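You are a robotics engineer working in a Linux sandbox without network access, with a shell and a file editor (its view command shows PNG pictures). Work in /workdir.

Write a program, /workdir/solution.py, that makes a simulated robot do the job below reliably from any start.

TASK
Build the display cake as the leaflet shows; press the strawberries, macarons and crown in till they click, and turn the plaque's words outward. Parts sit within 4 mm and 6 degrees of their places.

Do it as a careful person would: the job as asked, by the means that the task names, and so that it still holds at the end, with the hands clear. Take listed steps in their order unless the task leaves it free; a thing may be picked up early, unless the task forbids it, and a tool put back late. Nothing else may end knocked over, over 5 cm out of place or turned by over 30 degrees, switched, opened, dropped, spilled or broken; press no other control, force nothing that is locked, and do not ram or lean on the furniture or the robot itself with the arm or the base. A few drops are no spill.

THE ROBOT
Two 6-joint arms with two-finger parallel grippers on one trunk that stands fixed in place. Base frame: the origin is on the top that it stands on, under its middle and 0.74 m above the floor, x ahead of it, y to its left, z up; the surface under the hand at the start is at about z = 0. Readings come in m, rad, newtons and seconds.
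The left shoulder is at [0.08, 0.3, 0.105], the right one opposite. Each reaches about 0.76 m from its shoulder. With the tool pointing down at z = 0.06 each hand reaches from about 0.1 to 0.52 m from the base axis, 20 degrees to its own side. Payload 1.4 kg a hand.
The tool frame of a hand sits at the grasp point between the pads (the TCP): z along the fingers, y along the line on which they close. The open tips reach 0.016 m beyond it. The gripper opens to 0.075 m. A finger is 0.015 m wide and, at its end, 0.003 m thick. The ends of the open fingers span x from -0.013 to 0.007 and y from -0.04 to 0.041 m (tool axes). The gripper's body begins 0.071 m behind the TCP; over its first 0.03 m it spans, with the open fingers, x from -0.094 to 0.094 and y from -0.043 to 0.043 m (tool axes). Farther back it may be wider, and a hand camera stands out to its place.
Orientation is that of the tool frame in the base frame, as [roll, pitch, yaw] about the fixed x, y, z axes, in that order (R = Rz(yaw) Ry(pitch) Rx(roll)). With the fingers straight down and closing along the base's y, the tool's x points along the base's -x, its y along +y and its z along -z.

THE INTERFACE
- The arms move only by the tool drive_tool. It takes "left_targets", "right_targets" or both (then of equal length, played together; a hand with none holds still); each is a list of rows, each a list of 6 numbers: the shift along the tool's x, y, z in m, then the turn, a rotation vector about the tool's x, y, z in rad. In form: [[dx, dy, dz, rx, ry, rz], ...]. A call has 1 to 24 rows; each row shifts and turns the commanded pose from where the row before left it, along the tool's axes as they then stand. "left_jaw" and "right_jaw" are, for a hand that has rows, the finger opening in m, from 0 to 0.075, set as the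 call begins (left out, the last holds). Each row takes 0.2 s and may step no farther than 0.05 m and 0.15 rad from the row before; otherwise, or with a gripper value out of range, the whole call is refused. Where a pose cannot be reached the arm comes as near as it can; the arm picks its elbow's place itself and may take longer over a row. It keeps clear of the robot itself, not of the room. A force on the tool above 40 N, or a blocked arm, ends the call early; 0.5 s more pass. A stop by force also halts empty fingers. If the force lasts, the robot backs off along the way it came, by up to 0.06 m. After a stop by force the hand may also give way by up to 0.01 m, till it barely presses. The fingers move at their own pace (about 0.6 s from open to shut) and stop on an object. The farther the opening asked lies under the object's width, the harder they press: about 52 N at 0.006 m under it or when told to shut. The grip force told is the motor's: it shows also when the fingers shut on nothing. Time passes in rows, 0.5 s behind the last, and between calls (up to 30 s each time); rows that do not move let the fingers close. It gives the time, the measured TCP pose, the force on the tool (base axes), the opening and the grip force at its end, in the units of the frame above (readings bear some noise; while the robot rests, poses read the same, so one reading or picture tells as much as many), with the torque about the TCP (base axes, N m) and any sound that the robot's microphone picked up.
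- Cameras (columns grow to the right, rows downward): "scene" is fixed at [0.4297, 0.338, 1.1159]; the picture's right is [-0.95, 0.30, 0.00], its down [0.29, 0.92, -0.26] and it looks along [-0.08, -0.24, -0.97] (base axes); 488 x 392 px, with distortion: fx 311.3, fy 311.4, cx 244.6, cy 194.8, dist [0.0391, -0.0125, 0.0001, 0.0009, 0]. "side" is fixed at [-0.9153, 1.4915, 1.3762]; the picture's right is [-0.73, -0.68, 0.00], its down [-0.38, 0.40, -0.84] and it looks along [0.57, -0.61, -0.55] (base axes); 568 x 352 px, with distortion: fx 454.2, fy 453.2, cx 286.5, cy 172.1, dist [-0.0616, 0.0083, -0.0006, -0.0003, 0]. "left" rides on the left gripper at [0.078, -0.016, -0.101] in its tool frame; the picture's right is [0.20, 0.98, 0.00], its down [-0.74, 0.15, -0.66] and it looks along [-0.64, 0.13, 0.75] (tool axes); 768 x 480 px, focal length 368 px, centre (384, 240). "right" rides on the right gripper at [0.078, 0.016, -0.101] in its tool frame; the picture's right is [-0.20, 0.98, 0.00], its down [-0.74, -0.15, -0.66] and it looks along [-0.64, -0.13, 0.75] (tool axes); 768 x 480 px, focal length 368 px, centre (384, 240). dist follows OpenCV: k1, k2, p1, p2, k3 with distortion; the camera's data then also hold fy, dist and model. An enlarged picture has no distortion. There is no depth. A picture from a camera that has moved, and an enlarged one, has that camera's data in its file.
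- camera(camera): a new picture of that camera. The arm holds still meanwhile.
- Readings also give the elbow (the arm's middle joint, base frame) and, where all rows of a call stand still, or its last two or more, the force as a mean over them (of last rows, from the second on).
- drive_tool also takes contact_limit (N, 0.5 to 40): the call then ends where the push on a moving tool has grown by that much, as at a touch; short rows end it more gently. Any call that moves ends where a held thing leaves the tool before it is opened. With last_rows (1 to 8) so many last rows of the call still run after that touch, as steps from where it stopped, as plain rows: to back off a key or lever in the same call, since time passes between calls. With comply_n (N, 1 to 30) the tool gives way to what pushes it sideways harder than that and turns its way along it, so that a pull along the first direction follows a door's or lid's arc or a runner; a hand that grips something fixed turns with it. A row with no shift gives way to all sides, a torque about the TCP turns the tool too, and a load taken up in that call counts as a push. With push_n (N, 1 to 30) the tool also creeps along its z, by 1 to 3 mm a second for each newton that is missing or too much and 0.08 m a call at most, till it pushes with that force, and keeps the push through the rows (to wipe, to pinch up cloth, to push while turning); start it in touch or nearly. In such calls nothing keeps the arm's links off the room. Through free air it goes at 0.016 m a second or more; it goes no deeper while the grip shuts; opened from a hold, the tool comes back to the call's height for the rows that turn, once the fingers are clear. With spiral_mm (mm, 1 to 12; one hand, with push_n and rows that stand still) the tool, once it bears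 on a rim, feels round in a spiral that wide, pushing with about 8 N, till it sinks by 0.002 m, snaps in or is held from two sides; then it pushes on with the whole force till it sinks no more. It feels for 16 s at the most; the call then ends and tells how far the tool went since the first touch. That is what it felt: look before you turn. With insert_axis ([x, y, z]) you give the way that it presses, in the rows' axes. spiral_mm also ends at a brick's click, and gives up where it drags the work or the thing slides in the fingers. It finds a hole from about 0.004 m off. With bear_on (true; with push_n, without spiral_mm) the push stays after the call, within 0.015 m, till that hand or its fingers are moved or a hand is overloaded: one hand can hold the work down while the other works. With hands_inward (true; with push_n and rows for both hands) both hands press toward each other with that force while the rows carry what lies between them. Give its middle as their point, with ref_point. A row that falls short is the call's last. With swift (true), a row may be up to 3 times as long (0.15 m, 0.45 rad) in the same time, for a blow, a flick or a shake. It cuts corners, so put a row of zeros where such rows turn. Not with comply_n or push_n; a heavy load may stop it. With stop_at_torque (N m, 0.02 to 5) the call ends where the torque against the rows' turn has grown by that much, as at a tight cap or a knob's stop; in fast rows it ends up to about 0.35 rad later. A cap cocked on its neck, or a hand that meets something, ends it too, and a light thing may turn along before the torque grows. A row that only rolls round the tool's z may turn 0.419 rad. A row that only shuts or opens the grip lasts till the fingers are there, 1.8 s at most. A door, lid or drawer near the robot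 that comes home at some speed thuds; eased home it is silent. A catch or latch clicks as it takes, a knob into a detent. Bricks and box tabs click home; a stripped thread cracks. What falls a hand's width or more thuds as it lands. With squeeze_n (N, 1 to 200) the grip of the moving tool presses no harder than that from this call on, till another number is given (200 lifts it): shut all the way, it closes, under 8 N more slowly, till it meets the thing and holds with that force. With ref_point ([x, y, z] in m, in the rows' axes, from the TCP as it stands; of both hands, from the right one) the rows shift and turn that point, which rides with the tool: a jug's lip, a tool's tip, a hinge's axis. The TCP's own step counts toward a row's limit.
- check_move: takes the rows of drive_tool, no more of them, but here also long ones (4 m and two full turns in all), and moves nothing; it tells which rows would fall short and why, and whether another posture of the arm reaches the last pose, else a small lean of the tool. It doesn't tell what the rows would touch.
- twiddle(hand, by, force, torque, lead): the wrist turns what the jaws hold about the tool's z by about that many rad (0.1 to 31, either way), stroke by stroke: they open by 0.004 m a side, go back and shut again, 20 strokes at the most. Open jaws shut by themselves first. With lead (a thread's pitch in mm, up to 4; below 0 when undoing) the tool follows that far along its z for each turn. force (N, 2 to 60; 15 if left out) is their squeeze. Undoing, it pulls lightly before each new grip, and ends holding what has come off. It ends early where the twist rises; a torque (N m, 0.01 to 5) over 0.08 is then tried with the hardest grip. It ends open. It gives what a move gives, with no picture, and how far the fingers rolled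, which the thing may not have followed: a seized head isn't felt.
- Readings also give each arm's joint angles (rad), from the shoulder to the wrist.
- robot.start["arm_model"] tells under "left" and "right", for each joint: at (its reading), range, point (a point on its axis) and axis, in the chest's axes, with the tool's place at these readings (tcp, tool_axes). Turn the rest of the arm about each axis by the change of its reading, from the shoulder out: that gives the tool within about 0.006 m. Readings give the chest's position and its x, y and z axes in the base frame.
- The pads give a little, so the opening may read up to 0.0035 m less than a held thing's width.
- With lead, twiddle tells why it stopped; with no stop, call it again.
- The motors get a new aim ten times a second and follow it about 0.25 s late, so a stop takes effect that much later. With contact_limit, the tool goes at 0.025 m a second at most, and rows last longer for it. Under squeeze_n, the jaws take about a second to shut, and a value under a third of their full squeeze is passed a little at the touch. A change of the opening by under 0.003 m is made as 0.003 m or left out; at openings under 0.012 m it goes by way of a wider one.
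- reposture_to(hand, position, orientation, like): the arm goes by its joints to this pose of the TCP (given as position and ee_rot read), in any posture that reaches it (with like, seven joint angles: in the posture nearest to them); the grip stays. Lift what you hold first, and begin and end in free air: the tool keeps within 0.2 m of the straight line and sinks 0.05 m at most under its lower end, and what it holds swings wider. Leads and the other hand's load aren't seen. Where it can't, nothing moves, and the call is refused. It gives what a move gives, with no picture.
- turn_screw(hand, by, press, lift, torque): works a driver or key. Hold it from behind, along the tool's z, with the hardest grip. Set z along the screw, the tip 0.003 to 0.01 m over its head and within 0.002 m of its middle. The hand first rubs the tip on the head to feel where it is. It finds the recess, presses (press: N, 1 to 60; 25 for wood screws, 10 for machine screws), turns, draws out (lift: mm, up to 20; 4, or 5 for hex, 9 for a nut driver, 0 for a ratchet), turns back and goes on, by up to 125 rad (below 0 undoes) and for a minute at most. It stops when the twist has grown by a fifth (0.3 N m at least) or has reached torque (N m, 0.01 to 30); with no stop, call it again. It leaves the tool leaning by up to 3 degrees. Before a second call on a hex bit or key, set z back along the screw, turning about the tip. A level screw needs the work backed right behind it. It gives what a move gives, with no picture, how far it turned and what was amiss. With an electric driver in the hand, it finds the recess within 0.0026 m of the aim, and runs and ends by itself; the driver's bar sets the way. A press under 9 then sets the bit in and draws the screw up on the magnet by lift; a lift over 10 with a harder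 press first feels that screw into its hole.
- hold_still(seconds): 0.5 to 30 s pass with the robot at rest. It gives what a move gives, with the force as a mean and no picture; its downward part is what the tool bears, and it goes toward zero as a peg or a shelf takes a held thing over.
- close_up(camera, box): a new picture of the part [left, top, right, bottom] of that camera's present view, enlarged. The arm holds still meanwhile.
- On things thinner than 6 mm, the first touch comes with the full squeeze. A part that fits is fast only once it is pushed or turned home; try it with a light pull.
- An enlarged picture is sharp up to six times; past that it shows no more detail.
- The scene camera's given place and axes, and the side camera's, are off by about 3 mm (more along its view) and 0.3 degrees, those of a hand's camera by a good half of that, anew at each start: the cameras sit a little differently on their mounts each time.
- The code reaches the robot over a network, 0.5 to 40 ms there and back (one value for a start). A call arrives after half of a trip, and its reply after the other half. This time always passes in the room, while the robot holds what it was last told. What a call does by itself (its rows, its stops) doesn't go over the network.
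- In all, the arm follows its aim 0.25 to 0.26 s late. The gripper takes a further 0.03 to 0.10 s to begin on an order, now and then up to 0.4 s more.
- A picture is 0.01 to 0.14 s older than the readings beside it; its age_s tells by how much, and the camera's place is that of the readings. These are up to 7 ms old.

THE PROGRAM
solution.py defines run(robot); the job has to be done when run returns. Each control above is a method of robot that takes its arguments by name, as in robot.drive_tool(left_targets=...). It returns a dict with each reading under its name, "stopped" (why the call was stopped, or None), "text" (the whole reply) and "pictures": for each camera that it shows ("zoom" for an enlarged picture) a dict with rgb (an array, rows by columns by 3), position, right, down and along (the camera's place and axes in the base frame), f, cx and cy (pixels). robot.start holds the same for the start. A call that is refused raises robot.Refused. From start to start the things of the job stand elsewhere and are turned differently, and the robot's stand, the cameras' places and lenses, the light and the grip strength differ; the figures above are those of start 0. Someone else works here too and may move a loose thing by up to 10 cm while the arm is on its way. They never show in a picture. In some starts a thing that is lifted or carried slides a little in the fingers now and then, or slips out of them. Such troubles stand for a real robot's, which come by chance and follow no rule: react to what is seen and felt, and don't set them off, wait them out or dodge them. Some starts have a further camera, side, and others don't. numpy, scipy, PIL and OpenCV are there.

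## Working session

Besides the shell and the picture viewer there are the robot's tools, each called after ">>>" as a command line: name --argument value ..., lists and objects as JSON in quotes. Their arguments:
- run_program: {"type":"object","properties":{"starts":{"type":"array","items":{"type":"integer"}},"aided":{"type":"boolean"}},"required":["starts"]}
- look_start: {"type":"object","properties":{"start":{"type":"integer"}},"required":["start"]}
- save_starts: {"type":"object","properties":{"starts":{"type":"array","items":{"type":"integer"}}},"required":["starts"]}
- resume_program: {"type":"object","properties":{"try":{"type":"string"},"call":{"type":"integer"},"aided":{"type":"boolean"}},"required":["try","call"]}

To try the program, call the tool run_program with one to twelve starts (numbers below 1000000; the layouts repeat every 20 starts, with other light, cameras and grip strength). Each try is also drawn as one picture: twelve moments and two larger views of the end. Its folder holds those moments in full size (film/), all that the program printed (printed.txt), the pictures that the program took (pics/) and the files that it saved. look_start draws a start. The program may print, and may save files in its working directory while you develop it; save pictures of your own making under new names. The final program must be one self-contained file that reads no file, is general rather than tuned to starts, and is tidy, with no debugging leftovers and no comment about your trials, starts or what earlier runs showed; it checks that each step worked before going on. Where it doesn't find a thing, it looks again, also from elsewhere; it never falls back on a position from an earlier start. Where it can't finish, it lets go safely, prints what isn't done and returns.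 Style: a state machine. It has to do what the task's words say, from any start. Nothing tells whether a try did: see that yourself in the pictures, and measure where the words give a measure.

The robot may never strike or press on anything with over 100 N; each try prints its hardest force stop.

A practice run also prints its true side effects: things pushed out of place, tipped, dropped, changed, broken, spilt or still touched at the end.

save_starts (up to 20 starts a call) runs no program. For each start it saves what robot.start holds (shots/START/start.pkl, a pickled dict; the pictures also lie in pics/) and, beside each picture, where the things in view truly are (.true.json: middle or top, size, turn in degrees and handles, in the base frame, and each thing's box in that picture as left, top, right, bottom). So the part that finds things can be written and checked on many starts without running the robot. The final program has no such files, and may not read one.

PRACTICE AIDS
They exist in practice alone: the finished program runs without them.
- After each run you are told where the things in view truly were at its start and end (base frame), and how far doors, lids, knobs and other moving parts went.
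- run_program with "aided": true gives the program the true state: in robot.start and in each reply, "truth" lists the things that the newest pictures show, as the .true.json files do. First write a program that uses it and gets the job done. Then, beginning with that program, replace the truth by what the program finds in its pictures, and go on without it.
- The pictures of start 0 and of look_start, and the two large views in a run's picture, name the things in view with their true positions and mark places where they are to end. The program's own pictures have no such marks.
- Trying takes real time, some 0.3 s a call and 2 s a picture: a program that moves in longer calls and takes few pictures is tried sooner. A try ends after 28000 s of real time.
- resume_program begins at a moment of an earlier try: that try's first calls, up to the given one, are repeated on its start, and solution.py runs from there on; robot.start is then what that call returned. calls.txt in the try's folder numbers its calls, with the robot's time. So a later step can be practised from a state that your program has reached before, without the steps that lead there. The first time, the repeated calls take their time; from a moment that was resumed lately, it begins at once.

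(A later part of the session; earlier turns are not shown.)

```bash
cd /workdir && cat src/f_planning.py
```

```text
# ---------------------------------------------------------------- planning

JOINT_COST = np.array([0.45, 0.45, 0.4, 0.28, 0.2, 0.14])
LINKS = sum(len(spheres) for spheres in LINK_SPHERES)


def sphere_gaps(centres, radii, other_centres, other_radii):
    """For sets of spheres (..., n, 3): the least gap of each set to one other set."""
    points = centres.reshape(-1, 3)
    r = np.broadcast_to(radii, centres.shape[:-1]).ravel()
    reach = (other_radii.max() + 0.04 + r)[:, None]
    near = np.nonzero(np.all((points > other_centres.min(0) - reach) & (points < other_centres.max(0) + reach), 1))[0]
    gaps = np.full(len(points), 0.04)
    for batch in np.array_split(near, len(near) // 20000 + 1):
        if len(batch):
            gaps[batch] = (cdist(points[batch], other_centres) - other_radii).min(1) - r[batch]
    return gaps.reshape(centres.shape[:-1]).min(-1)


class Space:
    """The free space of one arm, with a given opening and load, among solids and beside the other arm."""

    def __init__(self, arm, solids, opening, load=None, other=None):
        self.arm, self.solids, self.opening, self.load = arm, solids, opening, load
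        self.other = other and other.spheres(other.q, other.width, other.load())

    def gaps(self, q, enough=0.03):
        """The clearance at joint vectors; negative too where they are out of reach. The links keep 1 cm more."""
        q = np.asarray(q)
        gaps, valid = np.full(q.shape[:-1], -1.0), self.arm.room(q) > 0
        if valid.any():
            centres, radii = self.arm.spheres(q[valid], self.opening, self.load)
            padded = radii + 0.01 * (np.arange(len(radii)) >= len(radii) - LINKS)
            gap = clearance(centres, padded, self.solids, enough)
            shoulder = np.broadcast_to(arm_base(self.arm.hand), (len(centres), 1, 3))
            trunk = np.concatenate([centres[:, -LINKS:3 - LINKS], shoulder], 1)
            own = np.linalg.norm(centres[:, :-LINKS, None] - trunk[:, None], axis=-1) - radii[:-LINKS, None] - 0.052
            gap = np.minimum(gap, own.min((1, 2)))
            gaps[valid] = gap if self.other is None else np.minimum(gap, sphere_gaps(centres, padded, *self.other))
        return gaps

    def route(self, start, goal, margin=0.018):
        """Corners of a joint path that keeps a margin, except near ends that don't; None where none is found."""
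        ends = np.array([start, goal])
        end_gaps, end_points = np.minimum(self.gaps(ends, margin + 0.01), margin), self.arm.tool_at(ends)[:, :3, 3]
        end_room = np.minimum(self.arm.room(ends), 0.02)

        def free(q):
            away = np.linalg.norm(self.arm.tool_at(q)[:, None, :3, 3] - end_points, axis=-1)
            needed = np.minimum((end_gaps - 0.002 + 0.2 * away).min(1), margin)
            return (self.gaps(q, margin + 0.01) >= needed) & (self.arm.room(q) >= end_room.min() - 0.005)

        def passable(a, b):
            return free(np.linspace(a, b, int(np.abs((b - a) * JOINT_COST).sum() / 0.018) + 3)[1:-1]).all()

        if passable(start, goal):
            return [goal]
        rng = np.random.default_rng(0)
        raised = np.concatenate([self.arm.joints(shifted(self.arm.tool_at(ends), UP * z)) for z in (0.03, 0.06, 0.1, 0.15)])
        for count in (150, 500):
            along = start + rng.choice([0, 0, 0.3, 0.5, 0.7, 1, 1], (count, 1)) * (goal - start)
            scatter = rng.normal(size=(count, 6)) * rng.uniform(0.02, 0.16, (count, 1)) / JOINT_COST
            nodes = np.vstack([raised[np.isfinite(raised).all(1)], along + scatter - [0, 0.1, 0.1, 0, 0, 0]])
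            nodes = np.vstack([ends, nodes[free(nodes)]])
            lengths, checked = cdist(nodes * JOINT_COST, nodes * JOINT_COST) ** 1.15 + 0.05, set()
            lengths[0, 1] = lengths[1, 0] = 0
            for _ in range(count):
                before = dijkstra(lengths, indices=1, return_predecessors=True)[1]
                if before[0] < 0:
                    break
                chain = [0]
                while chain[-1] != 1:
                    chain.append(before[chain[-1]])
                for i, j in zip(chain, chain[1:]):
                    if (i, j) not in checked and not passable(nodes[i], nodes[j]):
                        lengths[i, j] = lengths[j, i] = 0
                        break
                    checked.add((i, j))
                else:
                    return list(nodes[chain[1:]])
        return None


def viewpoints(arm, point, distances, count=3000):
    """Joint vectors, within reach, from which the hand's camera sees a point just above the fingertips."""
    rng = np.random.default_rng(1)
    R = rot(2, rng.uniform(0, 2 * np.pi, count)) @ rot(1, rng.uniform(2.1, 3.1, count)) @ rot(2, rng.uniform(0, 2 * np.pi, count))
    cameras = frame(R @ rot(0, -0.3), point - R[:, :, 2] * rng.uniform(*distances, (count, 1)))
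    q = arm.joints(cameras @ inverse(arm.mount))
    return q[arm.room(q) > 0.15]


FINGERTIP, JAW_SLACK, HOVER, STANDOFF = 0.0155, 0.013, 0.045, 0.05
HANDOVER_COST = 6.0


def hold_angle(hold):
    """The angle from the fingers to a held part's foot; positive where the foot points to the camera's side."""
    return np.arctan2(-hold[..., 0, 2], -hold[..., 2, 2])


def flipped(kind, pose):
    return pose @ frame(rot(0, np.pi), [0, 0, kind.low + kind.high])


def alike(kind, pose, count=36):
    """The poses, over turns about its axis, that leave a part the same."""
    count = {TIER: 4, PLAQUE: 1}.get(kind, count)
    return pose @ frame(rot(2, 2 * np.pi * np.arange(count) / count))


def nearest_tool(kind, pose, hold, tool):
    """Of the tool poses that give a hold on a part at a pose, the one that is turned least from a given one."""
    tools = alike(kind, pose, 720) @ inverse(hold)
    return tools[np.argmax(np.einsum("nij,ij->n", tools[:, :3, :3], tool[:3, :3]))]


class Holds:
    """Ways to hold a part: its poses in the tool's frame, the widths of the grip, their firmness, their ease for placing."""

    def __init__(self, kind, poses, widths, firmness):
        self.kind, self.poses, self.widths, self.firmness = kind, np.array(poses), np.array(widths), np.array(firmness)
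        self.ease = -np.interp(np.degrees(hold_angle(self.poses)), [-180, -105, -70, -40, 0, 30, 50, 70, 95, 180],
                               [40, 9, 2.5, 1, 0, 0, 1, 3.5, 9, 40])

    def tools(self, pose):
        """Tool poses (hold, turn) for a part at a pose."""
        return alike(self.kind, pose)[None] @ inverse(self.poses)[:, None]


@functools.cache
def all_holds(kind):
    """The holds in which nothing but the pads meets the part."""
    found, solids = [], part_solids(kind, np.eye(4))
    depths = ((0.004, -2.5), (0.0065, -1.0), (0.011, 0.0)) if kind in (PILLAR, CANDLE, PLAQUE) else ((0.0065, -1.0), (0.011, 0.0))
    for (z, width, spin), (depth, firmness) in itertools.product(kind.grips, depths):
        spheres = hand_spheres("left", width + 0.002)
        for angle in np.radians(np.arange(-180, 180, 10)):
            R = rot(1, angle + np.pi) @ rot(2, spin)
            pose = frame(R, [0.0015 - 0.4 * depth, 0, FINGERTIP - depth] - R[:, 2] * z)
            if clearance(apply(inverse(pose), spheres[:, :3]), spheres[:, 3], solids) > -0.0003:
                found.append((pose, width, firmness - 4 * (width > 0.05)))
    return Holds(kind, *zip(*found))


def held(arm):
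    """The hold that an arm has now; for a reversible part, either way up."""
    kind = arm.part.kind
    poses = [arm.hold] + [flipped(kind, arm.hold)] * kind.reversible
    return Holds(kind, poses, [arm.width + 0.002] * len(poses), [0.0] * len(poses))


def gap_merit(gaps):
    return -np.interp(gaps, [-0.004, 0, 0.002, 0.004, 0.007, 0.012], [40, 12, 6, 2.5, 0.8, 0])


def room_merit(room):
    return -np.interp(room, [0, 0.1, 0.3], [4, 1, 0])


def rate_descents(arm, holds, tools, solids, wanted=True, least=0.0015):
    """The merit of coming straight down to each tool pose with the jaws a little open; -inf where it can't be done."""
    merits = np.full(tools.shape[:2], -np.inf)
    q = arm.joints(np.stack([shifted(tools, UP * z) for z in (0, 0.008, 0.02, HOVER)]))
    room = arm.room(q).min(0)
    for width in np.unique(holds.widths):
        chosen = (room > 0.04) & ((holds.widths == width) & wanted)[:, None]
        space, gaps = Space(arm, solids, width + JAW_SLACK), np.where(chosen, 0.012, -1.0)
        for step, spare in zip(q, (0, 0.0005, 0.001, 0.003)):
            chosen = gaps > least
            gaps[chosen] = np.minimum(gaps[chosen], space.gaps(step[chosen], 0.015) - spare)
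        chosen = gaps > least
        merits[chosen] = (gap_merit(gaps) + room_merit(room) - 1.5 * (1 + tools[..., 2, 2]))[chosen]
    return merits


class Plan:
    """A tool pose for an arm, with the hold that it gives on a part and the merit of going there."""

    def __init__(self, merit=-np.inf, arm=None, tool=None, hold=None, width=None, **details):
        self.merit, self.arm, self.tool, self.hold, self.width = merit, arm, tool, hold, width
        self.__dict__.update(details)

    def __bool__(self):
        return bool(np.isfinite(self.merit))


def best_of(plans):
    return max(plans, key=lambda plan: plan.merit, default=Plan())


class Planner:
    """Chooses how to pick, hand over, place, press and set down."""

    def __init__(self, body, world):
        self.body, self.world = body, world

    def placing_merits(self, arm, kind, seats, without=()):
        """For each hold of a kind, the merit of the best way to place it in one of the seats."""
        holds, solids = all_holds(kind), self.world.solids(without)
        rated = [rate_descents(arm, holds, holds.tools(self.world.cake @ seat.local), solids, holds.ease > -12) for seat in seats]
        return holds.ease + np.max(rated, (0, 2))

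    def prospects(self, kind, seats):
        """For each arm and hold, the merit of going on to a seat: directly, or by way of the other hand."""
        direct = {arm: self.placing_merits(arm, kind, seats) for arm in self.body.arms.values()}
        cost = np.inf if kind is TIER else HANDOVER_COST
        return {arm: np.maximum(merits, direct[self.body.other(arm)].max() - cost) for arm, merits in direct.items()}

    def pick(self, part, arm, prospects, least=0.0015, turn_cost=0.0):
        kind, plans = part.kind, []
        holds, solids = all_holds(kind), self.world.solids([part])
        for pose in [part.pose] + [flipped(kind, part.pose)] * kind.reversible:
            tools = holds.tools(pose)
            merits = rate_descents(arm, holds, tools, solids, np.isfinite(prospects), least) + (prospects + holds.firmness)[:, None]
            merits -= turn_cost * np.sqrt(np.maximum(3 - np.einsum("...ij,ij", tools[..., :3, :3], arm.tool[:3, :3]), 0))
            i, k = np.unravel_index(merits.argmax(), merits.shape)
            plans.append(Plan(merits[i, k] - 3 * part.failures, arm, tools[i, k], holds.poses[i], holds.widths[i], part=part))
        return best_of(plans)

    def descent(self, arm, poses, least=0.0015):
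        """The best way for an arm to lower what it holds to one of some poses; index tells to which."""
        holds, solids, plans = held(arm), self.world.solids(), []
        for index, pose in enumerate(poses):
            tools = holds.tools(pose)
            merits = rate_descents(arm, holds, tools, solids, least=least)
            merits -= np.nan_to_num(np.linalg.norm((arm.joints(tools) - arm.q) * JOINT_COST, axis=-1)) - holds.ease[:, None]
            i, k = np.unravel_index(merits.argmax(), merits.shape)
            plans.append(Plan(merits[i, k], arm, tools[i, k], holds.poses[i], holds.widths[i], index=index))
        return best_of(plans)

    def place(self, arm, seats, least=0.0015):
        return self.descent(arm, [self.world.cake @ seat.local for seat in seats], least)

    def set_down(self, arm):
        """A way to lay what an arm holds on a free spot of its side of the table; pose is where it will rest."""
        world, kind = self.world, arm.part.kind
        grid = np.stack(np.meshgrid(np.arange(-0.2, 0.1, 0.02), SIDE[arm.hand] * np.arange(0.17, 0.47, 0.02), 0.0), -1)
        spots = apply(world.station, grid.reshape(-1, 3))
        levels = world.levels(spots[:, None] + ring(kind.shape.radius, 8))
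        spots = (spots + levels[:, :1] * UP)[np.ptp(levels, axis=1) < 0.001]
        things = [solid for solid in world.solids() if solid.high[2] > 0.015]
        gaps = clearance(spots[:, None] + 0.015 * UP, np.array([kind.shape.radius]), things, 0.06)
        poses = [pose for spot in spots[np.argsort(-gaps)[:12:3]] for pose in resting_poses(kind, spot, spot[2])[::2]
                 if kind not in (PILLAR, CANDLE, PLAQUE) or pose[2, 2] < 0.5]
        plan = self.descent(arm, poses)
        if plan:
            plan.pose = poses[plan.index]
        return plan

    def meetings(self, giver, seats):
        """Plans, best first, whose tool is that of the other hand in the giver's frame, pinching the same part."""
        taker, kind = self.body.other(giver), giver.part.kind
        holds, plans = all_holds(kind), []
        merits = self.placing_merits(taker, kind, seats) + holds.firmness
        for i, pose in itertools.product(np.argsort(-merits)[:24], held(giver).poses):
            if np.isfinite(merits[i]):
                tools, gaps = alike(kind, pose, 24) @ inverse(holds.poses[i]), []
                for back, retreat in ((0, None), (0.012, None), (0.03, None), (0, 0.0), (0, 0.015), (0, 0.035)):
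                    giving = hand_spheres(giver.hand, giver.width + (0 if retreat is None else JAW_SLACK))
                    taking = hand_spheres(taker.hand, holds.widths[i] + (JAW_SLACK if retreat is None else 0))
                    gaps.append(sphere_gaps(apply(tools @ frame(p=-back * UP), taking[:, :3]), taking[:, 3],
                                            giving[:, :3] - (retreat or 0) * UP, giving[:, 3]))
                plans += [Plan(merits[i] + gap_merit(gap), taker, tool, holds.poses[i], holds.widths[i])
                          for tool, gap in zip(tools, np.min(gaps, 0)) if gap > 0.001]
        plans = sorted(plans, key=lambda plan: -plan.merit)[:40]
        points = apply(giver.hold, kind.shape.points[::len(kind.shape.points) // 40 + 1])
        for plan in plans:
            eye = (plan.tool @ frame(p=-STANDOFF * UP) @ taker.mount)[:3, 3]
            plan.merit -= 5 * screened(eye, points, hand_bodies(np.eye(4), giver.width)).mean()
        return sorted(plans, key=lambda plan: -plan.merit)

    def handover(self, giver, seats):
        """A way to pass a part to the other hand; stand is the giver's joint vector for it."""
        taker, solids, plans = self.body.other(giver), self.world.solids(), []
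        rng = np.random.default_rng(2)
        places = rng.uniform((0.2, -0.12, 0.15), (0.42, 0.12, 0.32), (12000, 3))
        tools = frame(Rotation.from_quat(rng.normal(size=(len(places), 4))).as_matrix(), places)
        stands = giver.joints(np.stack([tools, tools @ frame(p=-STANDOFF * UP)]))
        room = giver.room(stands).min(0)
        tools, stands, room = tools[room > 0.15], stands[:, room > 0.15], room[room > 0.15]
        for meeting in self.meetings(giver, seats)[:10]:
            q = taker.joints(np.stack([tools @ meeting.tool, tools @ meeting.tool @ frame(p=-STANDOFF * UP)]))
            least = np.minimum(room, taker.room(q).min(0))
            merits = np.where(least > 0.15, 2 * room_merit(least / 1.5) - 8 * (tools[:, 2, 3] - 0.15), -np.inf)
            merits -= np.linalg.norm((stands[0] - giver.q) * JOINT_COST, axis=1)
            for i in np.argsort(-merits)[:25]:
                if not np.isfinite(merits[i]):
                    break
                giving, taking = giver.spheres(stands[0, i], FULL_OPENING), taker.spheres(q[0, i], FULL_OPENING)
                apart = min(sphere_gaps(a[0][-LINKS:], a[1][-LINKS:], *b) for a, b in ((giving, taking), (taking, giving)))
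                free = min(Space(arm, solids, FULL_OPENING).gaps(at).min() for arm, at in ((giver, stands[:, i]), (taker, q[:, i])))
                if min(apart, free) > 0.025:
                    plans.append(Plan(meeting.merit + merits[i], taker, tools[i] @ meeting.tool, meeting.hold, meeting.width,
                                      stand=stands[0, i]))
                    break
        return best_of(plans)

    def press(self, arm, seat):
        """A way to press a seated part down with the shut fingertips; point is where they touch it, in the tool's frame."""
        top = apply(self.world.cake @ seat.local, [0, 0, seat.kind.high if seat.kind is not CROWN else 0.012])
        yaw, tilt, roll = (a.ravel() for a in np.meshgrid(np.arange(24) * np.pi / 12, np.arange(0, 1.2, 0.1), np.arange(12) * np.pi / 6))
        R = rot(2, yaw) @ rot(1, np.pi - tilt) @ rot(2, roll)
        points = np.c_[0.001 - 0.0045 * np.clip(R[:, 2, 0] / 0.15, -1, 1), -0.002 * np.clip(R[:, 2, 1] / 0.15, -1, 1),
                       np.full(len(R), FINGERTIP)]
        tools = frame(R, top - np.einsum("nij,nj->ni", R, points))
        q = arm.joints(np.stack([tools, shifted(tools, UP * 0.025)]))
        lean = 28 * leaning(arm.hand, np.nan_to_num(q[0]), points.mean(0))
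        room = np.minimum(arm.room(q).min(0), arm.room(q[0] + lean) + 0.05)
        gaps = np.full(len(R), -1.0)
        gaps[room > -0.2] = Space(arm, self.world.solids([seat.part]), 0.0).gaps(q[:, room > -0.2]).min(0)
        merits = gap_merit(gaps / 1.5) + room_merit(room) + 20 * np.minimum(room, 0) - 2 * tilt - 10 * np.abs(lean[:, 3:]).max(1)
        merits = np.where(gaps > 0.003, merits - np.linalg.norm((q[0] - arm.q) * JOINT_COST, axis=1), -np.inf)
        i = merits.argmax()
        return Plan(merits[i], arm, tools[i], point=points[i])
```

```bash
cd /workdir && cat src/g_looking.py
```

```text
# ---------------------------------------------------------------- looking

AREAS = {"left": ((-250, 140), (110, 530)), "right": ((-200, 290), (-530, -110)), "middle": ((-200, 125), (-150, 150))}
HOME_AREA = {STRAWBERRY: "left", MACARON: "left", CROWN: "left", PLAQUE: "left", PILLAR: "right", TIER: "right", CANDLE: "right"}
FOLDS = [(-0.3, 1.7, 0.9), (-0.9, 1.9, 1.0), (-1.3, 2.2, 1.0), (-0.9, 1.3, 1.2)]


def around(point, radius):
    return point + radius * unit(block(*[(-1, 0, 1)] * 3))


def held_sighting(view, kind, hold, bodies):
    """Find a part between the pads, in a view whose pose is in the tool's frame."""
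    pinch = np.array([-0.002, 0, 0.006])
    square = frame(swing(hold[:3, 2], hold[:3, 2] * [1, 0, 1]) @ hold[:3, :3], hold[:3, 3] * [1, 0, 1])
    square = shifted(square, (apply(hold, kind.shape.centre) - apply(square, kind.shape.centre)) * [1, 0, 1])
    poses = [frame(R, pinch - R @ pinch) @ square for R in rot(1, 0.16 * np.arange(-5, 6) / (3 if kind is TIER else 1))]
    return recognise(view, kind, poses, [], bodies, (0.004, 0.0012, 0.004, 0.04, 0.12, 0.04), False, hold)


class Eyes:
    """Finds the cake and the parts with the cameras, and keeps the world up to date."""

    def __init__(self, body, world):
        self.body, self.world = body, world
        pictures = body.robot.start["pictures"]
        self.poses = {name: camera_pose(pictures[name]) for name in ("scene", "side") if name in pictures}
        self.whites = {name: guess_white(pictures[name]["rgb"]) for name in self.poses}

    def fixed_view(self, camera, points=None, picture=None):
        """A view of a fixed camera, with the robot's own parts marked as covered."""
        picture = picture or self.body.picture(camera, self.poses[camera], points)
        given = camera_pose(self.body.robot.start["pictures"][camera])
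        view = View(picture, self.poses[camera] @ inverse(given) @ camera_pose(picture), self.whites[camera])
        for arm in self.body.arms.values():
            centres, radii = arm.spheres(arm.q, arm.width, arm.load())
            view.cover(centres, radii + (0.008 if arm.sightings else 0.016))
            view.cover(arm_base(arm.hand) - np.outer([-0.03, 0.02, 0.07], UP), [0.055] * 3)
        view.cover(np.linspace((0, 0, 0.02), (-0.19, 0, 0.6), 15), np.r_[0.06, 0.05, [0.035] * 13])
        return view

    def area_points(self, area):
        return apply(self.world.station, block(*AREAS[area], (0, 60)) / 1000)

    def find_layout(self, view):
        """Find the station and the cake, coarsely, in a whole view."""
        world = self.world
        world.station = search_level(view, STATION, level_poses(np.arange(0.15, 0.52, 0.012), np.arange(-0.24, 0.25, 0.012),
                                                                np.arange(-0.4, 0.41, 0.04)))
        self.find_cake_coarsely(view)

    def find_cake_coarsely(self, view):
        steps = np.arange(-0.15, 0.151, 0.006)
        self.world.move_cake(search_level(view, CAKE, self.world.station @ level_poses(steps, steps, np.arange(-0.5, 0.51, 0.05))))

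    def park(self, arms, points, solids=None, yaws=(0, 0.6, 1.1, 1.55, 2.0)):
        """Move arms to where they hide the fewest of some points from the scene camera."""
        eye = self.poses["scene"][:3, 3]
        rays, solids = unit(points - eye), solids or self.world.solids()
        for arm in arms:
            q = np.array([(yaw * SIDE[arm.hand], *fold, 0, 0) for yaw in yaws for fold in FOLDS])
            space = Space(arm, solids, FULL_OPENING, arm.load(), self.body.other(arm))
            q = np.vstack([q[space.gaps(q, 0.06) > 0.035], arm.q])
            centres, radii = arm.spheres(q, arm.width, arm.load())
            along = (centres - eye) @ rays.T
            hidden = np.any(np.sum((centres - eye) ** 2, -1)[..., None] - along ** 2 < (radii[:, None] + 0.015) ** 2, 1)
            for best in np.argsort(hidden.mean(1) + 0.02 * np.linalg.norm((q - arm.q) * JOINT_COST, axis=1))[:4]:
                route = [] if best == len(q) - 1 else space.route(arm.q, q[best], 0.03)
                if route is not None:
                    if route:
                        self.body.travel({arm: route})
                    break

    def table_points(self, areas=tuple(AREAS)):
        grids = [np.meshgrid(np.linspace(*AREAS[area][0], 9), np.linspace(*AREAS[area][1], 9), 20.0) for area in areas]
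        return apply(self.world.station, np.vstack([np.stack(grid, -1).reshape(-1, 3) for grid in grids]) / 1000)

    def fix_cake(self, camera="scene", anchor=False):
        """Fit the cake in an enlarged view. With anchor the camera's height is corrected too. Returns the view."""
        world = self.world
        view = self.fixed_view(camera, apply(world.cake, block((-170, 120), (-130, 130), (0, 80)) / 1000))
        others = [(part.kind.shape, part.pose) for part in world.parts if part.seat is not None]
        start = best_shift(view, CAKE, world.cake, others, 40, np.arange(-0.12, 0.13, 0.04))
        for _ in range(2):
            fit = fit_pose([view], CAKE, start, others, (8, 5, 3, 2.5), world.cake, (0.05, 0.05, 0.01 if anchor else 0.0005, 0.003, 0.003, 0.2))
            white = icing_white(view, fit.pose) if anchor and fit.share > 0.3 else None
            if white is not None:
                view.white = self.whites[camera] = white
            start = fit.pose
        if fit.share < 0.3 or fit.count < 60:
            raise Trouble("the cake doesn't show")
        world.move_cake(fit.pose)
        if anchor:
            correction = world.cake @ inverse(fit.pose)
            self.poses[camera], view.pose = correction @ self.poses[camera], correction @ view.pose
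        return view

    def first_survey(self):
        world, arms = self.world, self.body.arms.values()
        self.find_layout(self.fixed_view("scene", picture=self.body.robot.start["pictures"]["scene"]))
        unknown_parts = [slab(world.station, (-260, 300), (-530, 530), (0, 92))]
        self.park(arms, self.table_points(), world.solids() + unknown_parts)
        self.find_layout(self.fixed_view("scene"))
        views = {"middle": self.fix_cake(anchor=True)}
        views.update({area: self.fixed_view("scene", self.area_points(area)) for area in ("left", "right")})
        fit = fit_pose(list(views.values()), STATION, world.station, world.bodies(), (16, 10, 6, 4, 2.5),
                       spread=(0.02, 0.02, 0.0003, 0.001, 0.001, 0.05))
        world.station = frame(rot(2, yaw_of(fit.pose)), fit.pose[:3, 3] * [1, 1, 0])
        self.search(views)

    def survey(self, camera="scene"):
        """With the arms out of the way, look again at the cake and at the loose parts."""
        world = self.world
        self.park(self.body.arms.values(), self.table_points())
        views = {area: self.fixed_view(camera, self.area_points(area)) for area in ("left", "right")}
        if camera == "scene":
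            try:
                views["middle"] = self.fix_cake()
            except Trouble:
                self.find_cake_coarsely(self.fixed_view(camera))
                views["middle"] = self.fix_cake()
        else:
            views["middle"] = self.fixed_view(camera, self.area_points("middle"))
        for part in [part for part in world.parts if part.loose]:
            if camera == "scene" and any(world.contradicts(view, part) for view in views.values()):
                world.forget(part)
        self.search(views)

    def sweep(self, kind):
        """Look over the table with the hands' cameras till a missing part of a kind is found."""
        missing = self.world.missing(kind)
        for area in sorted(AREAS, key=lambda name: name != HOME_AREA[kind]):
            (x0, x1), (y0, y1) = AREAS[area]
            for x, y in itertools.product(np.linspace(x0, x1, 5)[1::2], np.linspace(y0, y1, 5)[1::2]):
                arm = self.visit(apply(self.world.station, np.array([x, y, 20]) / 1000), UP, (0.26, 0.36))
                if arm:
                    self.world.find_parts(self.body.hand_view(arm), kind)
                if self.world.missing(kind) < missing:
                    return

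    def visit(self, point, toward, distances=(0.16, 0.28), without=None):
        """Bring a hand's camera to where it sees a point, from about a direction or its opposite. Returns that arm."""
        world = self.world
        for arm in sorted(self.body.arms.values(), key=lambda arm: -SIDE[arm.hand] * point[1]):
            q = viewpoints(arm, point, distances)
            q = q[Space(arm, world.solids(), FULL_OPENING).gaps(q, 0.05) > 0.03]
            eyes = (arm.tool_at(q) @ arm.mount)[:, :3, 3]
            facing = np.abs(unit(eyes - point) @ toward)
            for i in np.argsort(np.linalg.norm((q - arm.q) * JOINT_COST, axis=1) - 3 * np.minimum(facing, 0.8))[:12]:
                if facing[i] > 0.4 and not screened(eyes[i], point[None], world.bodies(without))[0]:
                    self.make_way(arm)
                    route = Space(arm, world.solids(), FULL_OPENING, None, self.body.other(arm)).route(arm.q, q[i])
                    if route is not None:
                        self.body.travel({arm: route}, FULL_OPENING)
                        return arm
        return None

    def make_way(self, arm):
        """Send the other arm aside unless it is there."""
        other = self.body.other(arm)
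        if SIDE[other.hand] * other.q[0] < 0.5 or other.tool[2, 3] < 0.12:
            self.park([other], self.table_points(), yaws=(1.1, 1.55, 2.0))

    def search(self, views):
        for kind in (TIER, STRAWBERRY, MACARON, CANDLE, PLAQUE, CROWN, PILLAR):
            for area in sorted(views, key=lambda name: name != HOME_AREA[kind]):
                self.world.find_parts(views[area], kind)

    def calibrate(self, arm, count=6):
        """Learn an arm's errors by looking at the cake from unlike postures."""
        world = self.world
        q = viewpoints(arm, apply(world.cake, [-0.02, 0, 0.06]), (0.2, 0.33))
        space = Space(arm, world.solids(), FULL_OPENING, None, self.body.other(arm))
        q = q[space.gaps(q, 0.06) > 0.039]
        visited, whites, misses = [arm.q], [], []
        arm.white = guess_white(self.body.robot.start["pictures"][arm.hand]["rgb"])
        for attempt in range(2 * count):
            if len(arm.sightings) >= count and max(misses) < 3:
                return
            goal = q[np.argmax(cdist(q, visited).min(1))]
            visited.append(goal)
            route = space.route(arm.q, goal, 0.03)
            if route is None:
                continue
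            self.body.travel({arm: route}, FULL_OPENING)
            view = self.body.hand_view(arm)
            if not whites:
                view.white = guess_white(view.rgb)
            pose = best_shift(view, CAKE, world.cake, (), 60 if len(arm.sightings) < 3 else 20, np.arange(-0.1, 0.11, 0.05))
            for reaches in ((14, 10, 6, 4), (4, 2.5, 2.5)):
                fit = fit_pose([view], CAKE, pose, (), reaches, spread=(0.05,) * 3 + (0.2,) * 3)
                pose, white = fit.pose, icing_white(view, fit.pose) if fit.share > 0.3 else None
                view.white = view.white if white is None else white
            if fit.share > 0.45 and fit.count > 150:
                whites.append(view.white)
                arm.white = np.median(whites, 0)
                arm.sight(view, fit, world.cake)
                misses = arm.calibrate()
                if len(misses) > 3 and misses.max() > 4:
                    del arm.sightings[misses.argmax()]
                    misses = arm.calibrate()
        if len(arm.sightings) < 4:
            raise Trouble(f"the {arm.hand} camera doesn't find the cake")

    def seat_from_hand(self, arm, seat):
        """A seat's pose as this hand's camera sees it now, or None where the cake isn't at its known place."""
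        view, world = self.body.hand_view(arm), self.world
        shape, pose = CAKE, world.cake
        if seat.kind in (CROWN, CANDLE):
            shape, pose = TIER.shape, world.cake @ frame(p=[0, 0, TIER_FOOT / 1000])
        others = [body for body in world.bodies() if body[0] is not shape]
        others += [(arm.part.kind.shape, arm.tool @ arm.hold)] if arm.part else []
        fit = fit_pose([view], shape, pose, others, (9, 6, 4, 2.5), spread=(0.003,) * 3 + (0.005, 0.005, 0.01))
        return fit.pose @ inverse(pose) @ world.cake @ seat.local if fit.share > 0.35 and fit.count > 40 else None

    def part_from_hand(self, arm, part):
        """Look at a loose part from close by. Returns the sighting, or None where it isn't there."""
        world, kind = self.world, part.kind
        view = self.body.hand_view(arm, around(part.middle, kind.shape.radius + 0.015))
        poses = [part.pose] + world.resting_near(view, kind, view.project(part.middle))
        sighting = recognise(view, kind, poses, world.ground(), world.bodies(part), 0.01, resting(kind))
        return sighting if sighting and sighting.quality > 0.2 else None

    def part_in_seat(self, arm, seat):
        """Whether a hand's camera shows the part upright in its seat."""
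        kind, pose = seat.kind, seat.part.pose
        view = self.body.hand_view(arm, around(seat.part.middle, kind.shape.radius + 0.015))
        window = view.window(seat.part.middle, 1.25 * kind.shape.radius + 0.006, 220)
        fit = fit_pose([window], kind.shape, pose, self.world.bodies(seat.part), (12, 8, 4, 2.5), spread=(0.002,) * 3 + (0.05,) * 3,
                       creases=True)
        off = difference(fit.pose, pose)
        return fit.share > 0.45 and np.linalg.norm(off[:3]) < 0.0065 and np.linalg.norm(off[3:5]) < 0.15

    def part_in_hand(self, arm, holder=None):
        """Look at what a hand holds (holder, or else its own). Returns the sighting, in this arm's tool frame, or None."""
        holder = holder or arm
        kind, tool = holder.part.kind, arm.tool
        view = self.body.hand_view(arm, around(apply(holder.tool @ holder.hold, kind.shape.centre), kind.shape.radius + 0.01))
        view.pose = inverse(tool) @ view.pose
        bodies = [(shape, inverse(tool) @ pose) for shape, pose in self.world.bodies()]
        pinch = np.array([-0.002, 0, 0.006])
        if holder is arm:
            swings = [0] if kind is TIER else [0, -0.45, 0.45, -0.9, 0.9]
            poses = [frame(R, pinch - R @ pinch) @ arm.hold for R in rot(1, swings)]
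            sighting = recognise(view, kind, poses, [], bodies, 0.005, (0.003, 0.0012, 0.003, 0.04, 0.15, 0.04), level=False)
        else:
            giver = inverse(tool) @ holder.tool
            sighting = recognise(view, kind, [giver @ holder.hold], [], bodies + hand_bodies(giver, holder.width), 0.008,
                                 (0.003,) * 3 + (0.05,) * 3, level=False)
        return sighting if sighting and sighting.quality > 0.1 and sighting.fit.share > 0.35 else None

    def read_words(self, part):
        """Look at a face of the plaque. Returns whether its words are on its -x face, or None where it isn't there."""
        arm = self.visit(part.middle, part.pose[:3, 0], without=part)
        if arm is None:
            raise Trouble("no camera gets a view of the plaque's face")
        view = self.body.hand_view(arm, around(part.middle, 0.05))
        sighting = recognise(view, PLAQUE, [part.pose], self.world.ground(), self.world.bodies(part), 0.01, resting(PLAQUE))
        if sighting is None or sighting.fit.share < 0.4:
            return None
        part.pose = sighting.pose
        side = np.sign(apply(inverse(part.pose), view.eye)[0])
        y, z = np.meshgrid(np.linspace(-0.02, 0.02, 50), np.linspace(0.013, 0.034, 30))
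        face = view.project(apply(part.pose, np.stack([0 * y + 0.003 * side, y, z], -1)))
        brightness = sample(view.rgb, face).mean(-1)
        written = np.mean(brightness > np.percentile(brightness, 30) + 0.25 * view.white.mean()) > 0.06
        return written == (side < 0)
```

```bash
cd /workdir && cat src/h_job.py; cat dev/debug.py dev/mk.sh
```

```text
# ---------------------------------------------------------------- the job

State = enum.Enum("State", "SURVEY CALIBRATE CHOOSE SEARCH READ PICK INSPECT HAND_OVER PLACE CHECK PRESS SET_DOWN "
                           "RECOVER REVIEW FINISH DONE")

PRESS_FORCES = (8, 13, 18, 23, 28, 32)
PROBES = np.vstack([np.zeros((2, 3)), ring(0.0025, 4, 0.4), ring(0.0045, 6)])
MOST_TROUBLES = 40


class Job:
    """The state machine. Each state is a method that returns the next state; a Trouble leads to RECOVER."""

    def __init__(self, robot):
        self.body, self.world = Body(robot), World()
        self.eyes, self.planner = Eyes(self.body, self.world), Planner(self.body, self.world)
        self.arms = list(self.body.arms.values())
        self.arm, self.plan, self.seat = None, None, None
        self.troubles, self.searches, self.handovers, self.presses, self.reviews = 0, 0, 0, 0, 0

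    def run(self):
        state = State.SURVEY
        while state is not State.DONE:
            try:
                state = getattr(self, state.name.lower())()
            except (Trouble, self.body.robot.Refused) as trouble:
                print(f"{state.name.lower()}: {trouble}")
                self.troubles += 1
                if state is State.FINISH:
                    state = State.DONE
                else:
                    state = State.RECOVER if self.troubles < MOST_TROUBLES else State.FINISH
        self.report()

    # ---- helpers

    def open_seats(self):
        """The unfinished seats of the leaflet's present step."""
        seats = [seat for seat in self.world.seats if not seat.done and not seat.given_up]
        return [seat for seat in seats if seat.kind is seats[0].kind]

    def empty_seats(self, kind):
        return [seat for seat in self.world.seats if seat.kind is kind and seat.part is None and not seat.given_up]

    def give_up(self, seats):
        """Leave seats unfinished, and with them those that rest on them."""
        above = {PILLAR: (TIER, CROWN, CANDLE), TIER: (CROWN, CANDLE)}.get(seats[0].kind, ())
        for seat in self.world.seats:
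            seat.given_up = seat.given_up or seat in seats or seat.kind in above

    def go(self, arm, q, jaw=None):
        """Move an arm through free air to a joint vector."""
        space = Space(arm, self.world.solids(), max(arm.width, jaw or 0), arm.load(), self.body.other(arm))
        route = space.route(arm.q, q) or space.route(arm.q, q, 0.008)
        if route is None:
            raise Trouble(f"no free way for the {arm.hand} arm")
        self.body.travel({arm: route}, jaw)

    def hover(self, arm, tool, jaw=None, height=HOVER):
        self.eyes.make_way(arm)
        self.go(arm, arm.joints(shifted(tool, UP * height)), jaw)

    def take(self, arm, part, plan):
        """Shut the jaws on a part; False, with the jaws open again, where they didn't meet its width."""
        self.body.grip(arm, 0.0)
        if not max(plan.width - 0.0075, 0.0015) < arm.width < plan.width + 0.004:
            self.body.grip(arm, plan.width + JAW_SLACK)
            return False
        arm.part, arm.hold, part.holder, self.arm = part, plan.hold, arm, arm
        return True

    def release(self, arm, retreat):
        """Open the jaws and draw the hand back to a pose."""
        self.body.grip(arm, arm.width + 0.002 + JAW_SLACK)
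        if arm.part.holder is arm:
            arm.part.holder = None
        arm.part = None
        self.body.line(arm, retreat)
        arm.touching = False

    def lose(self, arm):
        self.world.forget(arm.part)
        arm.part = None

    def look_at_hold(self, arm):
        sighting = self.eyes.part_in_hand(arm)
        if sighting:
            arm.hold = sighting.pose
        elif arm.width < 0.002:
            raise Trouble(f"the {arm.part.kind.name} has left the fingers")
        return sighting is not None

    # ---- states

    def survey(self):
        self.eyes.first_survey()
        return State.CALIBRATE

    def calibrate(self):
        for arm in self.arms:
            if len(arm.sightings) < 4:
                self.eyes.make_way(arm)
                self.eyes.calibrate(arm)
        return State.CHOOSE

    def choose(self):
        seats = self.open_seats()
        if not seats:
            return State.REVIEW
        self.seat = next((seat for seat in seats if seat.part), None)
        if self.seat:
            return State.PRESS
        kind = seats[0].kind
        parts = [part for part in self.world.parts if part.kind is kind and part.loose and part.failures < 6]
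        if parts and not parts[0].words_known:
            self.plan = Plan(part=parts[0])
            return State.READ
        self.prospects = self.planner.prospects(kind, seats)
        for least in (0.0015, -0.003):
            self.plan = best_of(self.planner.pick(part, arm, self.prospects[arm], least) for part in parts for arm in self.arms)
            if self.plan:
                self.plan.least = least
                return State.PICK
        return State.SEARCH

    def search(self):
        """Look again for a part that is missing or can't be reached: from above, from the side, then from close by."""
        seats = self.open_seats()
        self.searches += 1
        if self.searches in (1, 4):
            self.eyes.survey()
        elif self.searches == 2 and "side" in self.eyes.poses:
            self.eyes.survey("side")
        elif self.searches == 3 and self.world.missing(seats[0].kind):
            self.eyes.sweep(seats[0].kind)
        elif self.searches > 4:
            self.give_up(seats)
            self.searches = 0
        return State.CHOOSE

    def read(self):
        part = self.plan.part
        outward = self.eyes.read_words(part)
        if outward is None:
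            self.world.forget(part)
        else:
            part.pose, part.words_known = part.pose @ frame(rot(2, 0.0 if outward else np.pi)), True
        return State.CHOOSE

    def pick(self):
        plan, body = self.plan, self.body
        arm, part = plan.arm, plan.part
        part.failures += 1
        for look in range(3):
            self.hover(arm, plan.tool, plan.width + JAW_SLACK + 0.012)
            sighting = self.eyes.part_from_hand(arm, part)
            if sighting is None:
                self.world.forget(part)
                self.eyes.survey()
                return State.CHOOSE
            if part.kind is PLAQUE and sighting.pose[:3, 0] @ part.pose[:3, 0] < 0:
                sighting.pose = sighting.pose @ frame(rot(2, np.pi))
            part.pose = sighting.pose
            plan = self.planner.pick(part, arm, self.prospects[arm], self.plan.least, turn_cost=4.0)
            if not plan:
                return State.CHOOSE
            away = difference(shifted(plan.tool, UP * HOVER), arm.tool)
            if np.linalg.norm(away[:3]) < 0.015 and np.linalg.norm(away[3:]) < 0.3:
                break
        else:
            self.hover(arm, plan.tool)
        body.line(arm, shifted(plan.tool, UP * 0.035), jaw=plan.width + JAW_SLACK)
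        body.line(arm, plan.tool)
        body.settle(arm, plan.tool, 0.001, 2)
        taken = self.take(arm, part, plan)
        body.line(arm, shifted(plan.tool, UP * HOVER))
        if not taken:
            raise Trouble(f"the fingers missed the {part.kind.name}")
        self.handovers = 0
        return State.INSPECT

    def inspect(self):
        """See how the part lies in the fingers, and decide how to go on with it."""
        arm = self.arm
        self.look_at_hold(arm)
        seats = self.empty_seats(arm.part.kind)
        self.plan = self.planner.place(arm, seats)
        if self.plan.merit < -HANDOVER_COST - 2 and self.handovers < 3 and arm.part.kind is not TIER:
            handover = self.planner.handover(arm, seats)
            if handover.merit - HANDOVER_COST + 3 > self.plan.merit:
                self.plan = handover
                return State.HAND_OVER
        self.plan = self.plan or self.planner.place(arm, seats, -0.001)
        if not self.plan or arm.part.failures > 8:
            return State.SET_DOWN
        self.seat = seats[self.plan.index]
        return State.PLACE

    def hand_over(self):
        plan, body, giver = self.plan, self.body, self.arm
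        taker, part = plan.arm, giver.part
        self.handovers += 1
        self.eyes.make_way(giver)
        self.go(giver, plan.stand)
        back = frame(p=-STANDOFF * UP)
        self.go(taker, taker.joints(plan.tool @ back), plan.width + JAW_SLACK + 0.012)
        sighting = self.eyes.part_in_hand(taker, giver)
        if sighting is None:
            raise Trouble(f"the {taker.hand} camera doesn't find the {part.kind.name} in the other hand")
        pose = taker.tool @ sighting.pose
        if plan.hold[:3, 2] @ sighting.pose[:3, 2] < 0 and part.kind.reversible:
            pose = flipped(part.kind, pose)
        tool = nearest_tool(part.kind, pose, plan.hold, plan.tool)
        body.line(taker, tool @ frame(p=-0.035 * UP), jaw=plan.width + JAW_SLACK)
        body.line(taker, tool)
        body.settle(taker, tool, 0.001, 2)
        if not self.take(taker, part, plan):
            body.line(taker, tool @ back)
            raise Trouble(f"the {taker.hand} hand missed the {part.kind.name}")
        giver.touching = True
        self.release(giver, giver.tool_at(giver.aim) @ back)
        return State.INSPECT

    def place(self):
        """Carry the part to its seat, line it up by eye, and feel that it goes in."""
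        arm, seat, body, tool = self.arm, self.seat, self.body, self.plan.tool
        part, kind = arm.part, seat.kind
        part.failures += 1
        arm.hold = self.plan.hold
        self.hover(arm, tool)
        body.line(arm, shifted(tool, UP * (kind.entry + 0.009)))
        for probe in PROBES:
            target = self.eyes.seat_from_hand(arm, seat)
            if target is None:
                raise Trouble("the cake isn't where it was")
            self.look_at_hold(arm)
            before, tool = tool, nearest_tool(kind, target, arm.hold, tool)
            if np.linalg.norm(difference(tool, before)[3:]) > 0.3:
                body.line(arm, shifted(arm.tool, UP * 0.025))
                return State.INSPECT
            if self.lower(arm, shifted(tool, probe), kind):
                break
            body.line(arm, shifted(tool, UP * (kind.entry + 0.009)))
            arm.touching = False
        else:
            raise Trouble(f"the {kind.name} doesn't go into its seat")
        if kind.clicks:
            seat.clicked = body.bear_down(arm, arm.hold[:3, 3], PRESS_FORCES)[0]
        body.line(arm, arm.tool)
        self.world.fill(seat, part)
        self.release(arm, shifted(tool, UP * HOVER))
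        self.presses = 0
        return State.CHECK

    def lower(self, arm, tool, kind):
        """Lower a held part gently towards a tool pose. Returns whether it went into the hole."""
        body = self.body
        body.settle(arm, shifted(tool, UP * (kind.entry + 0.003)), 0.0005, 4)
        arm.touching, arm.aim = True, arm.q
        body.line(arm, shifted(tool, -UP * 0.002), 0.005)
        deepest = body.bear_down(arm, arm.hold[:3, 3], (4.0 if kind.clicks or kind is TIER else 2.0,))[1]
        return deepest[2, 3] - tool[2, 3] < kind.entry - 0.0045

    def check(self):
        if not self.eyes.part_in_seat(self.arm, self.seat):
            self.world.forget(self.seat.part)
            raise Trouble(f"the {self.seat.kind.name} isn't in its seat")
        self.searches = 0
        return State.CHOOSE

    def press(self):
        """Press a part that hasn't clicked yet with the shut fingertips."""
        seat, body = self.seat, self.body
        self.presses += 1
        plan = best_of(self.planner.press(arm, seat) for arm in self.arms)
        if not plan or self.presses > 3:
            self.give_up([seat])
            return State.CHOOSE
        arm = self.arm = plan.arm
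        self.hover(arm, plan.tool, 0.03, 0.025)
        target = self.eyes.seat_from_hand(arm, seat)
        if target is None:
            raise Trouble("the cake isn't where it was")
        tool = shifted(plan.tool, (target - seat.part.pose)[:3, 3])
        body.grip(arm, 0.0)
        body.settle(arm, shifted(tool, UP * 0.012), 0.0007)
        arm.touching, arm.aim = True, arm.q
        body.line(arm, tool, 0.005)
        seat.clicked = body.bear_down(arm, plan.point, PRESS_FORCES)[0]
        body.line(arm, shifted(tool, UP * 0.025))
        arm.touching = False
        body.grip(arm, FULL_OPENING)
        return State.CHECK

    def set_down(self):
        arm = self.arm
        plan = self.planner.set_down(arm)
        if not plan:
            raise Trouble(f"no place to set the {arm.part.kind.name} down")
        self.hover(arm, plan.tool)
        self.body.settle(arm, shifted(plan.tool, UP * 0.006))
        arm.touching, arm.aim, arm.part.pose = True, arm.q, plan.pose
        self.body.line(arm, shifted(plan.tool, -UP * 0.002))
        self.release(arm, shifted(plan.tool, UP * HOVER))
        return State.CHOOSE

    def recover(self):
        """Get the hands into free air, find out what they still hold, and look at the table again."""
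        if self.world.station is None or not self.world.parts:
            return State.SURVEY
        for arm in self.arms:
            if arm.part and arm.width < 0.002:
                self.lose(arm)
            self.rise(arm)
        self.eyes.survey()
        self.arm = next((arm for arm in self.arms if arm.part), None)
        return State.INSPECT if self.arm else State.CALIBRATE

    def rise(self, arm):
        """Lift a hand straight up, as far as it can, where it is near things."""
        heights = np.arange(0.01, 0.051, 0.01)
        if Space(arm, self.world.solids(), arm.width, arm.load()).gaps(arm.q[None])[0] < 0.02:
            tool = arm.tool
            reached = heights[np.cumprod(arm.room(arm.joints(shifted(np.array([tool] * len(heights)), np.outer(heights, UP)))) > 0) > 0]
            if len(reached):
                self.body.line(arm, shifted(tool, UP * reached[-1]))
        arm.touching = False

    def review(self):
        return State.FINISH

    def finish(self):
        for arm in self.arms:
            self.rise(arm)
            if arm.part:
                self.arm = arm
                self.set_down()
        self.eyes.park(self.arms, self.eyes.table_points())
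        return State.DONE

    def report(self):
        undone = [seat.kind.name + (" (not clicked home)" if seat.part else "") for seat in self.world.seats if not seat.done]
        print("Not done: " + ", ".join(undone) if undone else "The cake is built.")


def run(robot):
    Job(robot).run()


# ======== DEV ONLY
import pickle,time,traceback
np.set_printoptions(precision=1,suppress=True,linewidth=220)
DBG=dict(n=0,body=None,t0=time.time())
def mm(x): return np.round(np.asarray(x)*1000,1)
def say(*a): print('[%4.0f]'%DBG['body'].reply['t'],*a,flush=True)
def _draw(view,items,others=()):
    im=np.ascontiguousarray(np.clip(view.rgb[...,::-1],0,255)).astype('u1')
    for shape,pose in items:
        pts,n,i,o=outline(view,shape,pose,others,shape.radius<0.1,400)
        if not len(pts): continue
        px=view.project(apply(pose,pts));off,st=find_edges(view,px,n,i,o,3)
        for p,of,s in zip(px,off,st):
            cv2.circle(im,(int(round(p[0])),int(round(p[1]))),1,(255,0,0) if s>0.15 and abs(of)<1.2 else (255,0,255),-1)
    return im
def dump(tag,view,items,extra=None):
    DBG['n']+=1;name='d%03d_%s'%(DBG['n'],tag)
    cv2.imwrite(name+'.jpg',_draw(view,items))
    names={id(k.shape):k.name for k in KINDS};names.update({id(CAKE):'cake',id(STATION):'station',id(FINGER_SHAPES[0]):'f0',id(FINGER_SHAPES[1]):'f1',id(PALM_SHAPE):'palm'})
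    pickle.dump(dict(rgb=view.rgb.astype('u1'),f=view.f,centre=view.centre,pose=view.pose,white=view.white,covered=np.packbits(view.covered),screens=[(names.get(id(s)),T) for s,T in view.screens],items=[(names.get(id(s)),T) for s,T in items],extra=extra,truth=DBG['body'].robot.last_truth,
        bodies=[(names.get(id(s)),T) for s,T in DBG['world'].bodies()],station=DBG['world'].station),open(name+'.pkl','wb'))
    return name
class Spy:
    def __init__(s,robot): s._r=robot;s.last_truth=robot.start.get('truth');s.log=open('log.txt','w')
    def __getattr__(s,k):
        f=getattr(s._r,k)
        if not callable(f) or k=='Refused': return f
        def g(**kw):
            r=f(**kw)
            if r.get('truth'): s.last_truth=r['truth']
            if k not in('camera','close_up'):
                s.log.write('%s %s\n%s\n'%(k,{a:(len(b) if 'targets' in a else b) for a,b in kw.items()},' | '.join(l for l in r['text'].split('\n') if not any(w in l for w in('joint angles','elbow','chest','ee_rot','truth')))));s.log.flush()
            return r
        return g
_B=Body.__init__
def _binit(self,robot): _B(self,Spy(robot));DBG['body']=self
Body.__init__=_binit
_W=World.__init__
def _winit(self): _W(self);DBG['world']=self
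World.__init__=_winit
_hv=Body.hand_view
def _hand_view(self,arm,points=None):
    DBG['view']=_hv(self,arm,points);return DBG['view']
Body.hand_view=_hand_view
def tilt(T): return round(float(np.degrees(angle_between(T[:3,2],UP))))
def truth_of(kind,pose):
    L=[t for t in DBG['body'].robot.last_truth or [] if kind.name in t['name']]
    if not L or 'truth' not in DBG['body'].robot.start: return ''
    c=apply(pose,kind.shape.centre);t=min(L,key=lambda t:np.linalg.norm(c-t['centre']))
    ck=[k for k in DBG['body'].robot.start['truth'] if 'display' in k['name']][0]
    off=apply(DBG['cake0'],[-0.025,0,0.039])-ck['centre']
    return 'TRUE err %s tilt %d/%d'%(mm(c-off-t['centre']),tilt(pose),t['tilt'])
def wrap(cls,name):
    def deco(f):
        orig=getattr(cls,name)
        setattr(cls,name,lambda self,*a,**k:f(orig,self,*a,**k))
    return deco
def wsum(w): return {k.name:w.missing(k) for k in KINDS if w.missing(k)},'cake',mm(w.cake[:2,3]),'tilts',' '.join('%s%d'%(p.kind.name[:2],tilt(p.pose)) for p in w.parts if p.loose and p.kind not in(TIER,))
@wrap(Eyes,'first_survey')
def _(o,self): o(self);DBG['cake0']=self.world.cake;say('survey',*wsum(self.world))
@wrap(Eyes,'survey')
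def _(o,self,*a): o(self,*a);say('resurvey',a,*wsum(self.world))
@wrap(Eyes,'search')
def _(o,self,views):
    o(self,views)
    for k,v in views.items(): dump('scene_'+k,v,[(p.kind.shape,p.pose) for p in self.world.parts if not p.holder])
@wrap(Eyes,'calibrate')
def _(o,self,arm,*a): o(self,arm,*a);say('calib',arm.hand,mm(arm.errors).round(),arm.calibrate(),arm.white)
@wrap(Eyes,'part_from_hand')
def _(o,self,arm,part):
    s=o(self,arm,part);n=dump('look_'+part.kind.name,DBG['view'],[(part.kind.shape,s.pose if s else part.pose)],dict(prior=part.pose))
    say(n,'NONE' if s is None else 'q %.2f sh %.2f moved %s turned %.0f %s'%(s.quality,s.fit.share,mm(apply(s.pose,part.kind.shape.centre)-part.middle),np.degrees(angle_between(s.pose[:3,2],part.pose[:3,2])),truth_of(part.kind,s.pose)))
    return s
@wrap(Eyes,'part_in_hand')
def _(o,self,arm,holder=None):
    s=o(self,arm,holder);h=holder or arm;k=h.part.kind;prior=inverse(arm.tool)@h.tool@h.hold
    n=dump(('held_' if h is arm else 'offered_')+k.name,DBG['view'],[(k.shape,s.pose if s else prior)],dict(prior=prior,tool=arm.tool,width=h.width,holder=h.tool))
    say(n,'w %.1f'%(h.width*1000),'NONE' if s is None else 'q %.2f sh %.2f moved %s angle %.0f->%.0f side %s %s'%(s.quality,s.fit.share,mm(apply(s.pose,k.shape.centre)-apply(prior,k.shape.centre)),np.degrees(hold_angle(prior)),np.degrees(hold_angle(s.pose)),np.degrees(s.pose[1,2]).round(1),truth_of(k,arm.tool@s.pose)))
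    return s
_fp=fit_pose
def fit_pose(views,shape,*a,**k):
    f=_fp(views,shape,*a,**k);DBG['fit']=(shape,f);return f
@wrap(Eyes,'seat_from_hand')
def _(o,self,arm,seat):
    p=o(self,arm,seat);sh,f=DBG['fit'];n=dump('seat',DBG['view'],[(sh,f.pose)])
    say(n,'sh %.2f n %d'%(f.share,f.count),'NONE' if p is None else mm(difference(p,self.world.cake@seat.local)));return p
@wrap(Eyes,'part_in_seat')
def _(o,self,arm,seat):
    r=o(self,arm,seat);sh,f=DBG['fit'];n=dump('check_'+seat.kind.name,DBG['view'],[(sh,f.pose)],dict(prior=seat.part.pose))
    say(n,r,'sh %.2f'%f.share,mm(difference(f.pose,seat.part.pose)),'nominal',truth_of(seat.kind,seat.part.pose));return r
@wrap(Eyes,'read_words')
def _(o,self,part):
    r=o(self,part);say(dump('words',DBG['view'],[(PLAQUE.shape,part.pose)]),r);return r
@wrap(Body,'note')
def _(o,self,reply):
    o(self,reply);extra=[l for l in reply['text'].split('\n') if not l.startswith(('left','right','t:','chest','stops so','truth'))]
    if DBG.get('push') is not None:
        a=DBG['push'];DBG['trace'].append('%.0fN %.1f%s'%(a.force[2],1000*(a.tool[2,3]-DBG['z0']),'*' if extra else ''))
    if extra: say('   >>',' | '.join(extra)[:200])
    return reply
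@wrap(Body,'bear_down')
def _(o,self,arm,point,forces):
    DBG['push']=arm;DBG['trace']=['%.0fN %.1f'%(arm.force[2],1000*(arm.tool[2,3]-DBG['z0']))]
    r=o(self,arm,point,forces);DBG['push']=None;say('   bear',r[0],', '.join(DBG['trace']));return r
@wrap(Job,'lower')
def _(o,self,arm,tool,kind):
    DBG['z0']=tool[2,3];r=o(self,arm,tool,kind);say('   lower',r,mm(difference(arm.tool,tool)).round(1));return r
@wrap(Job,'take')
def _(o,self,arm,part,plan):
    before=arm.tool;r=o(self,arm,part,plan);say('   take',r,'w %.1f'%(arm.width*1000),'F',arm.force,'shift',mm(difference(arm.tool,before))[:3]);return r
def _state(name):
    @wrap(Job,name)
    def _(o,self):
        t=time.process_time()
        if name=='press': DBG['z0']=self.seat.part.pose[2,3]+self.seat.kind.high+0.016
        r=o(self);p=self.plan
        if r in(State.PICK,State.PLACE,State.HAND_OVER):
            say(r.name,p.arm.hand,(p.part.kind.name+' tilt %d at %s'%(tilt(p.part.pose),mm(p.part.middle).round())) if r is State.PICK else '' if r is State.HAND_OVER else 'seat %d'%self.world.seats.index(self.seat),
                'merit %.1f angle %.0f w %.0f tool tilt %d'%(p.merit,np.degrees(hold_angle(p.hold)),p.width*1000,180-tilt(p.tool)),'cpu %.1f'%(time.process_time()-t))
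        elif r not in(State.CHOOSE,State.INSPECT,State.CHECK): say(r.name)
        return r
for _n in State:
    if _n is not State.DONE: _state(_n.name.lower())
#!/bin/sh
cd /workdir; cat src/*.py dev/debug.py "$@" > solution.py; python3 -m py_compile solution.py
```

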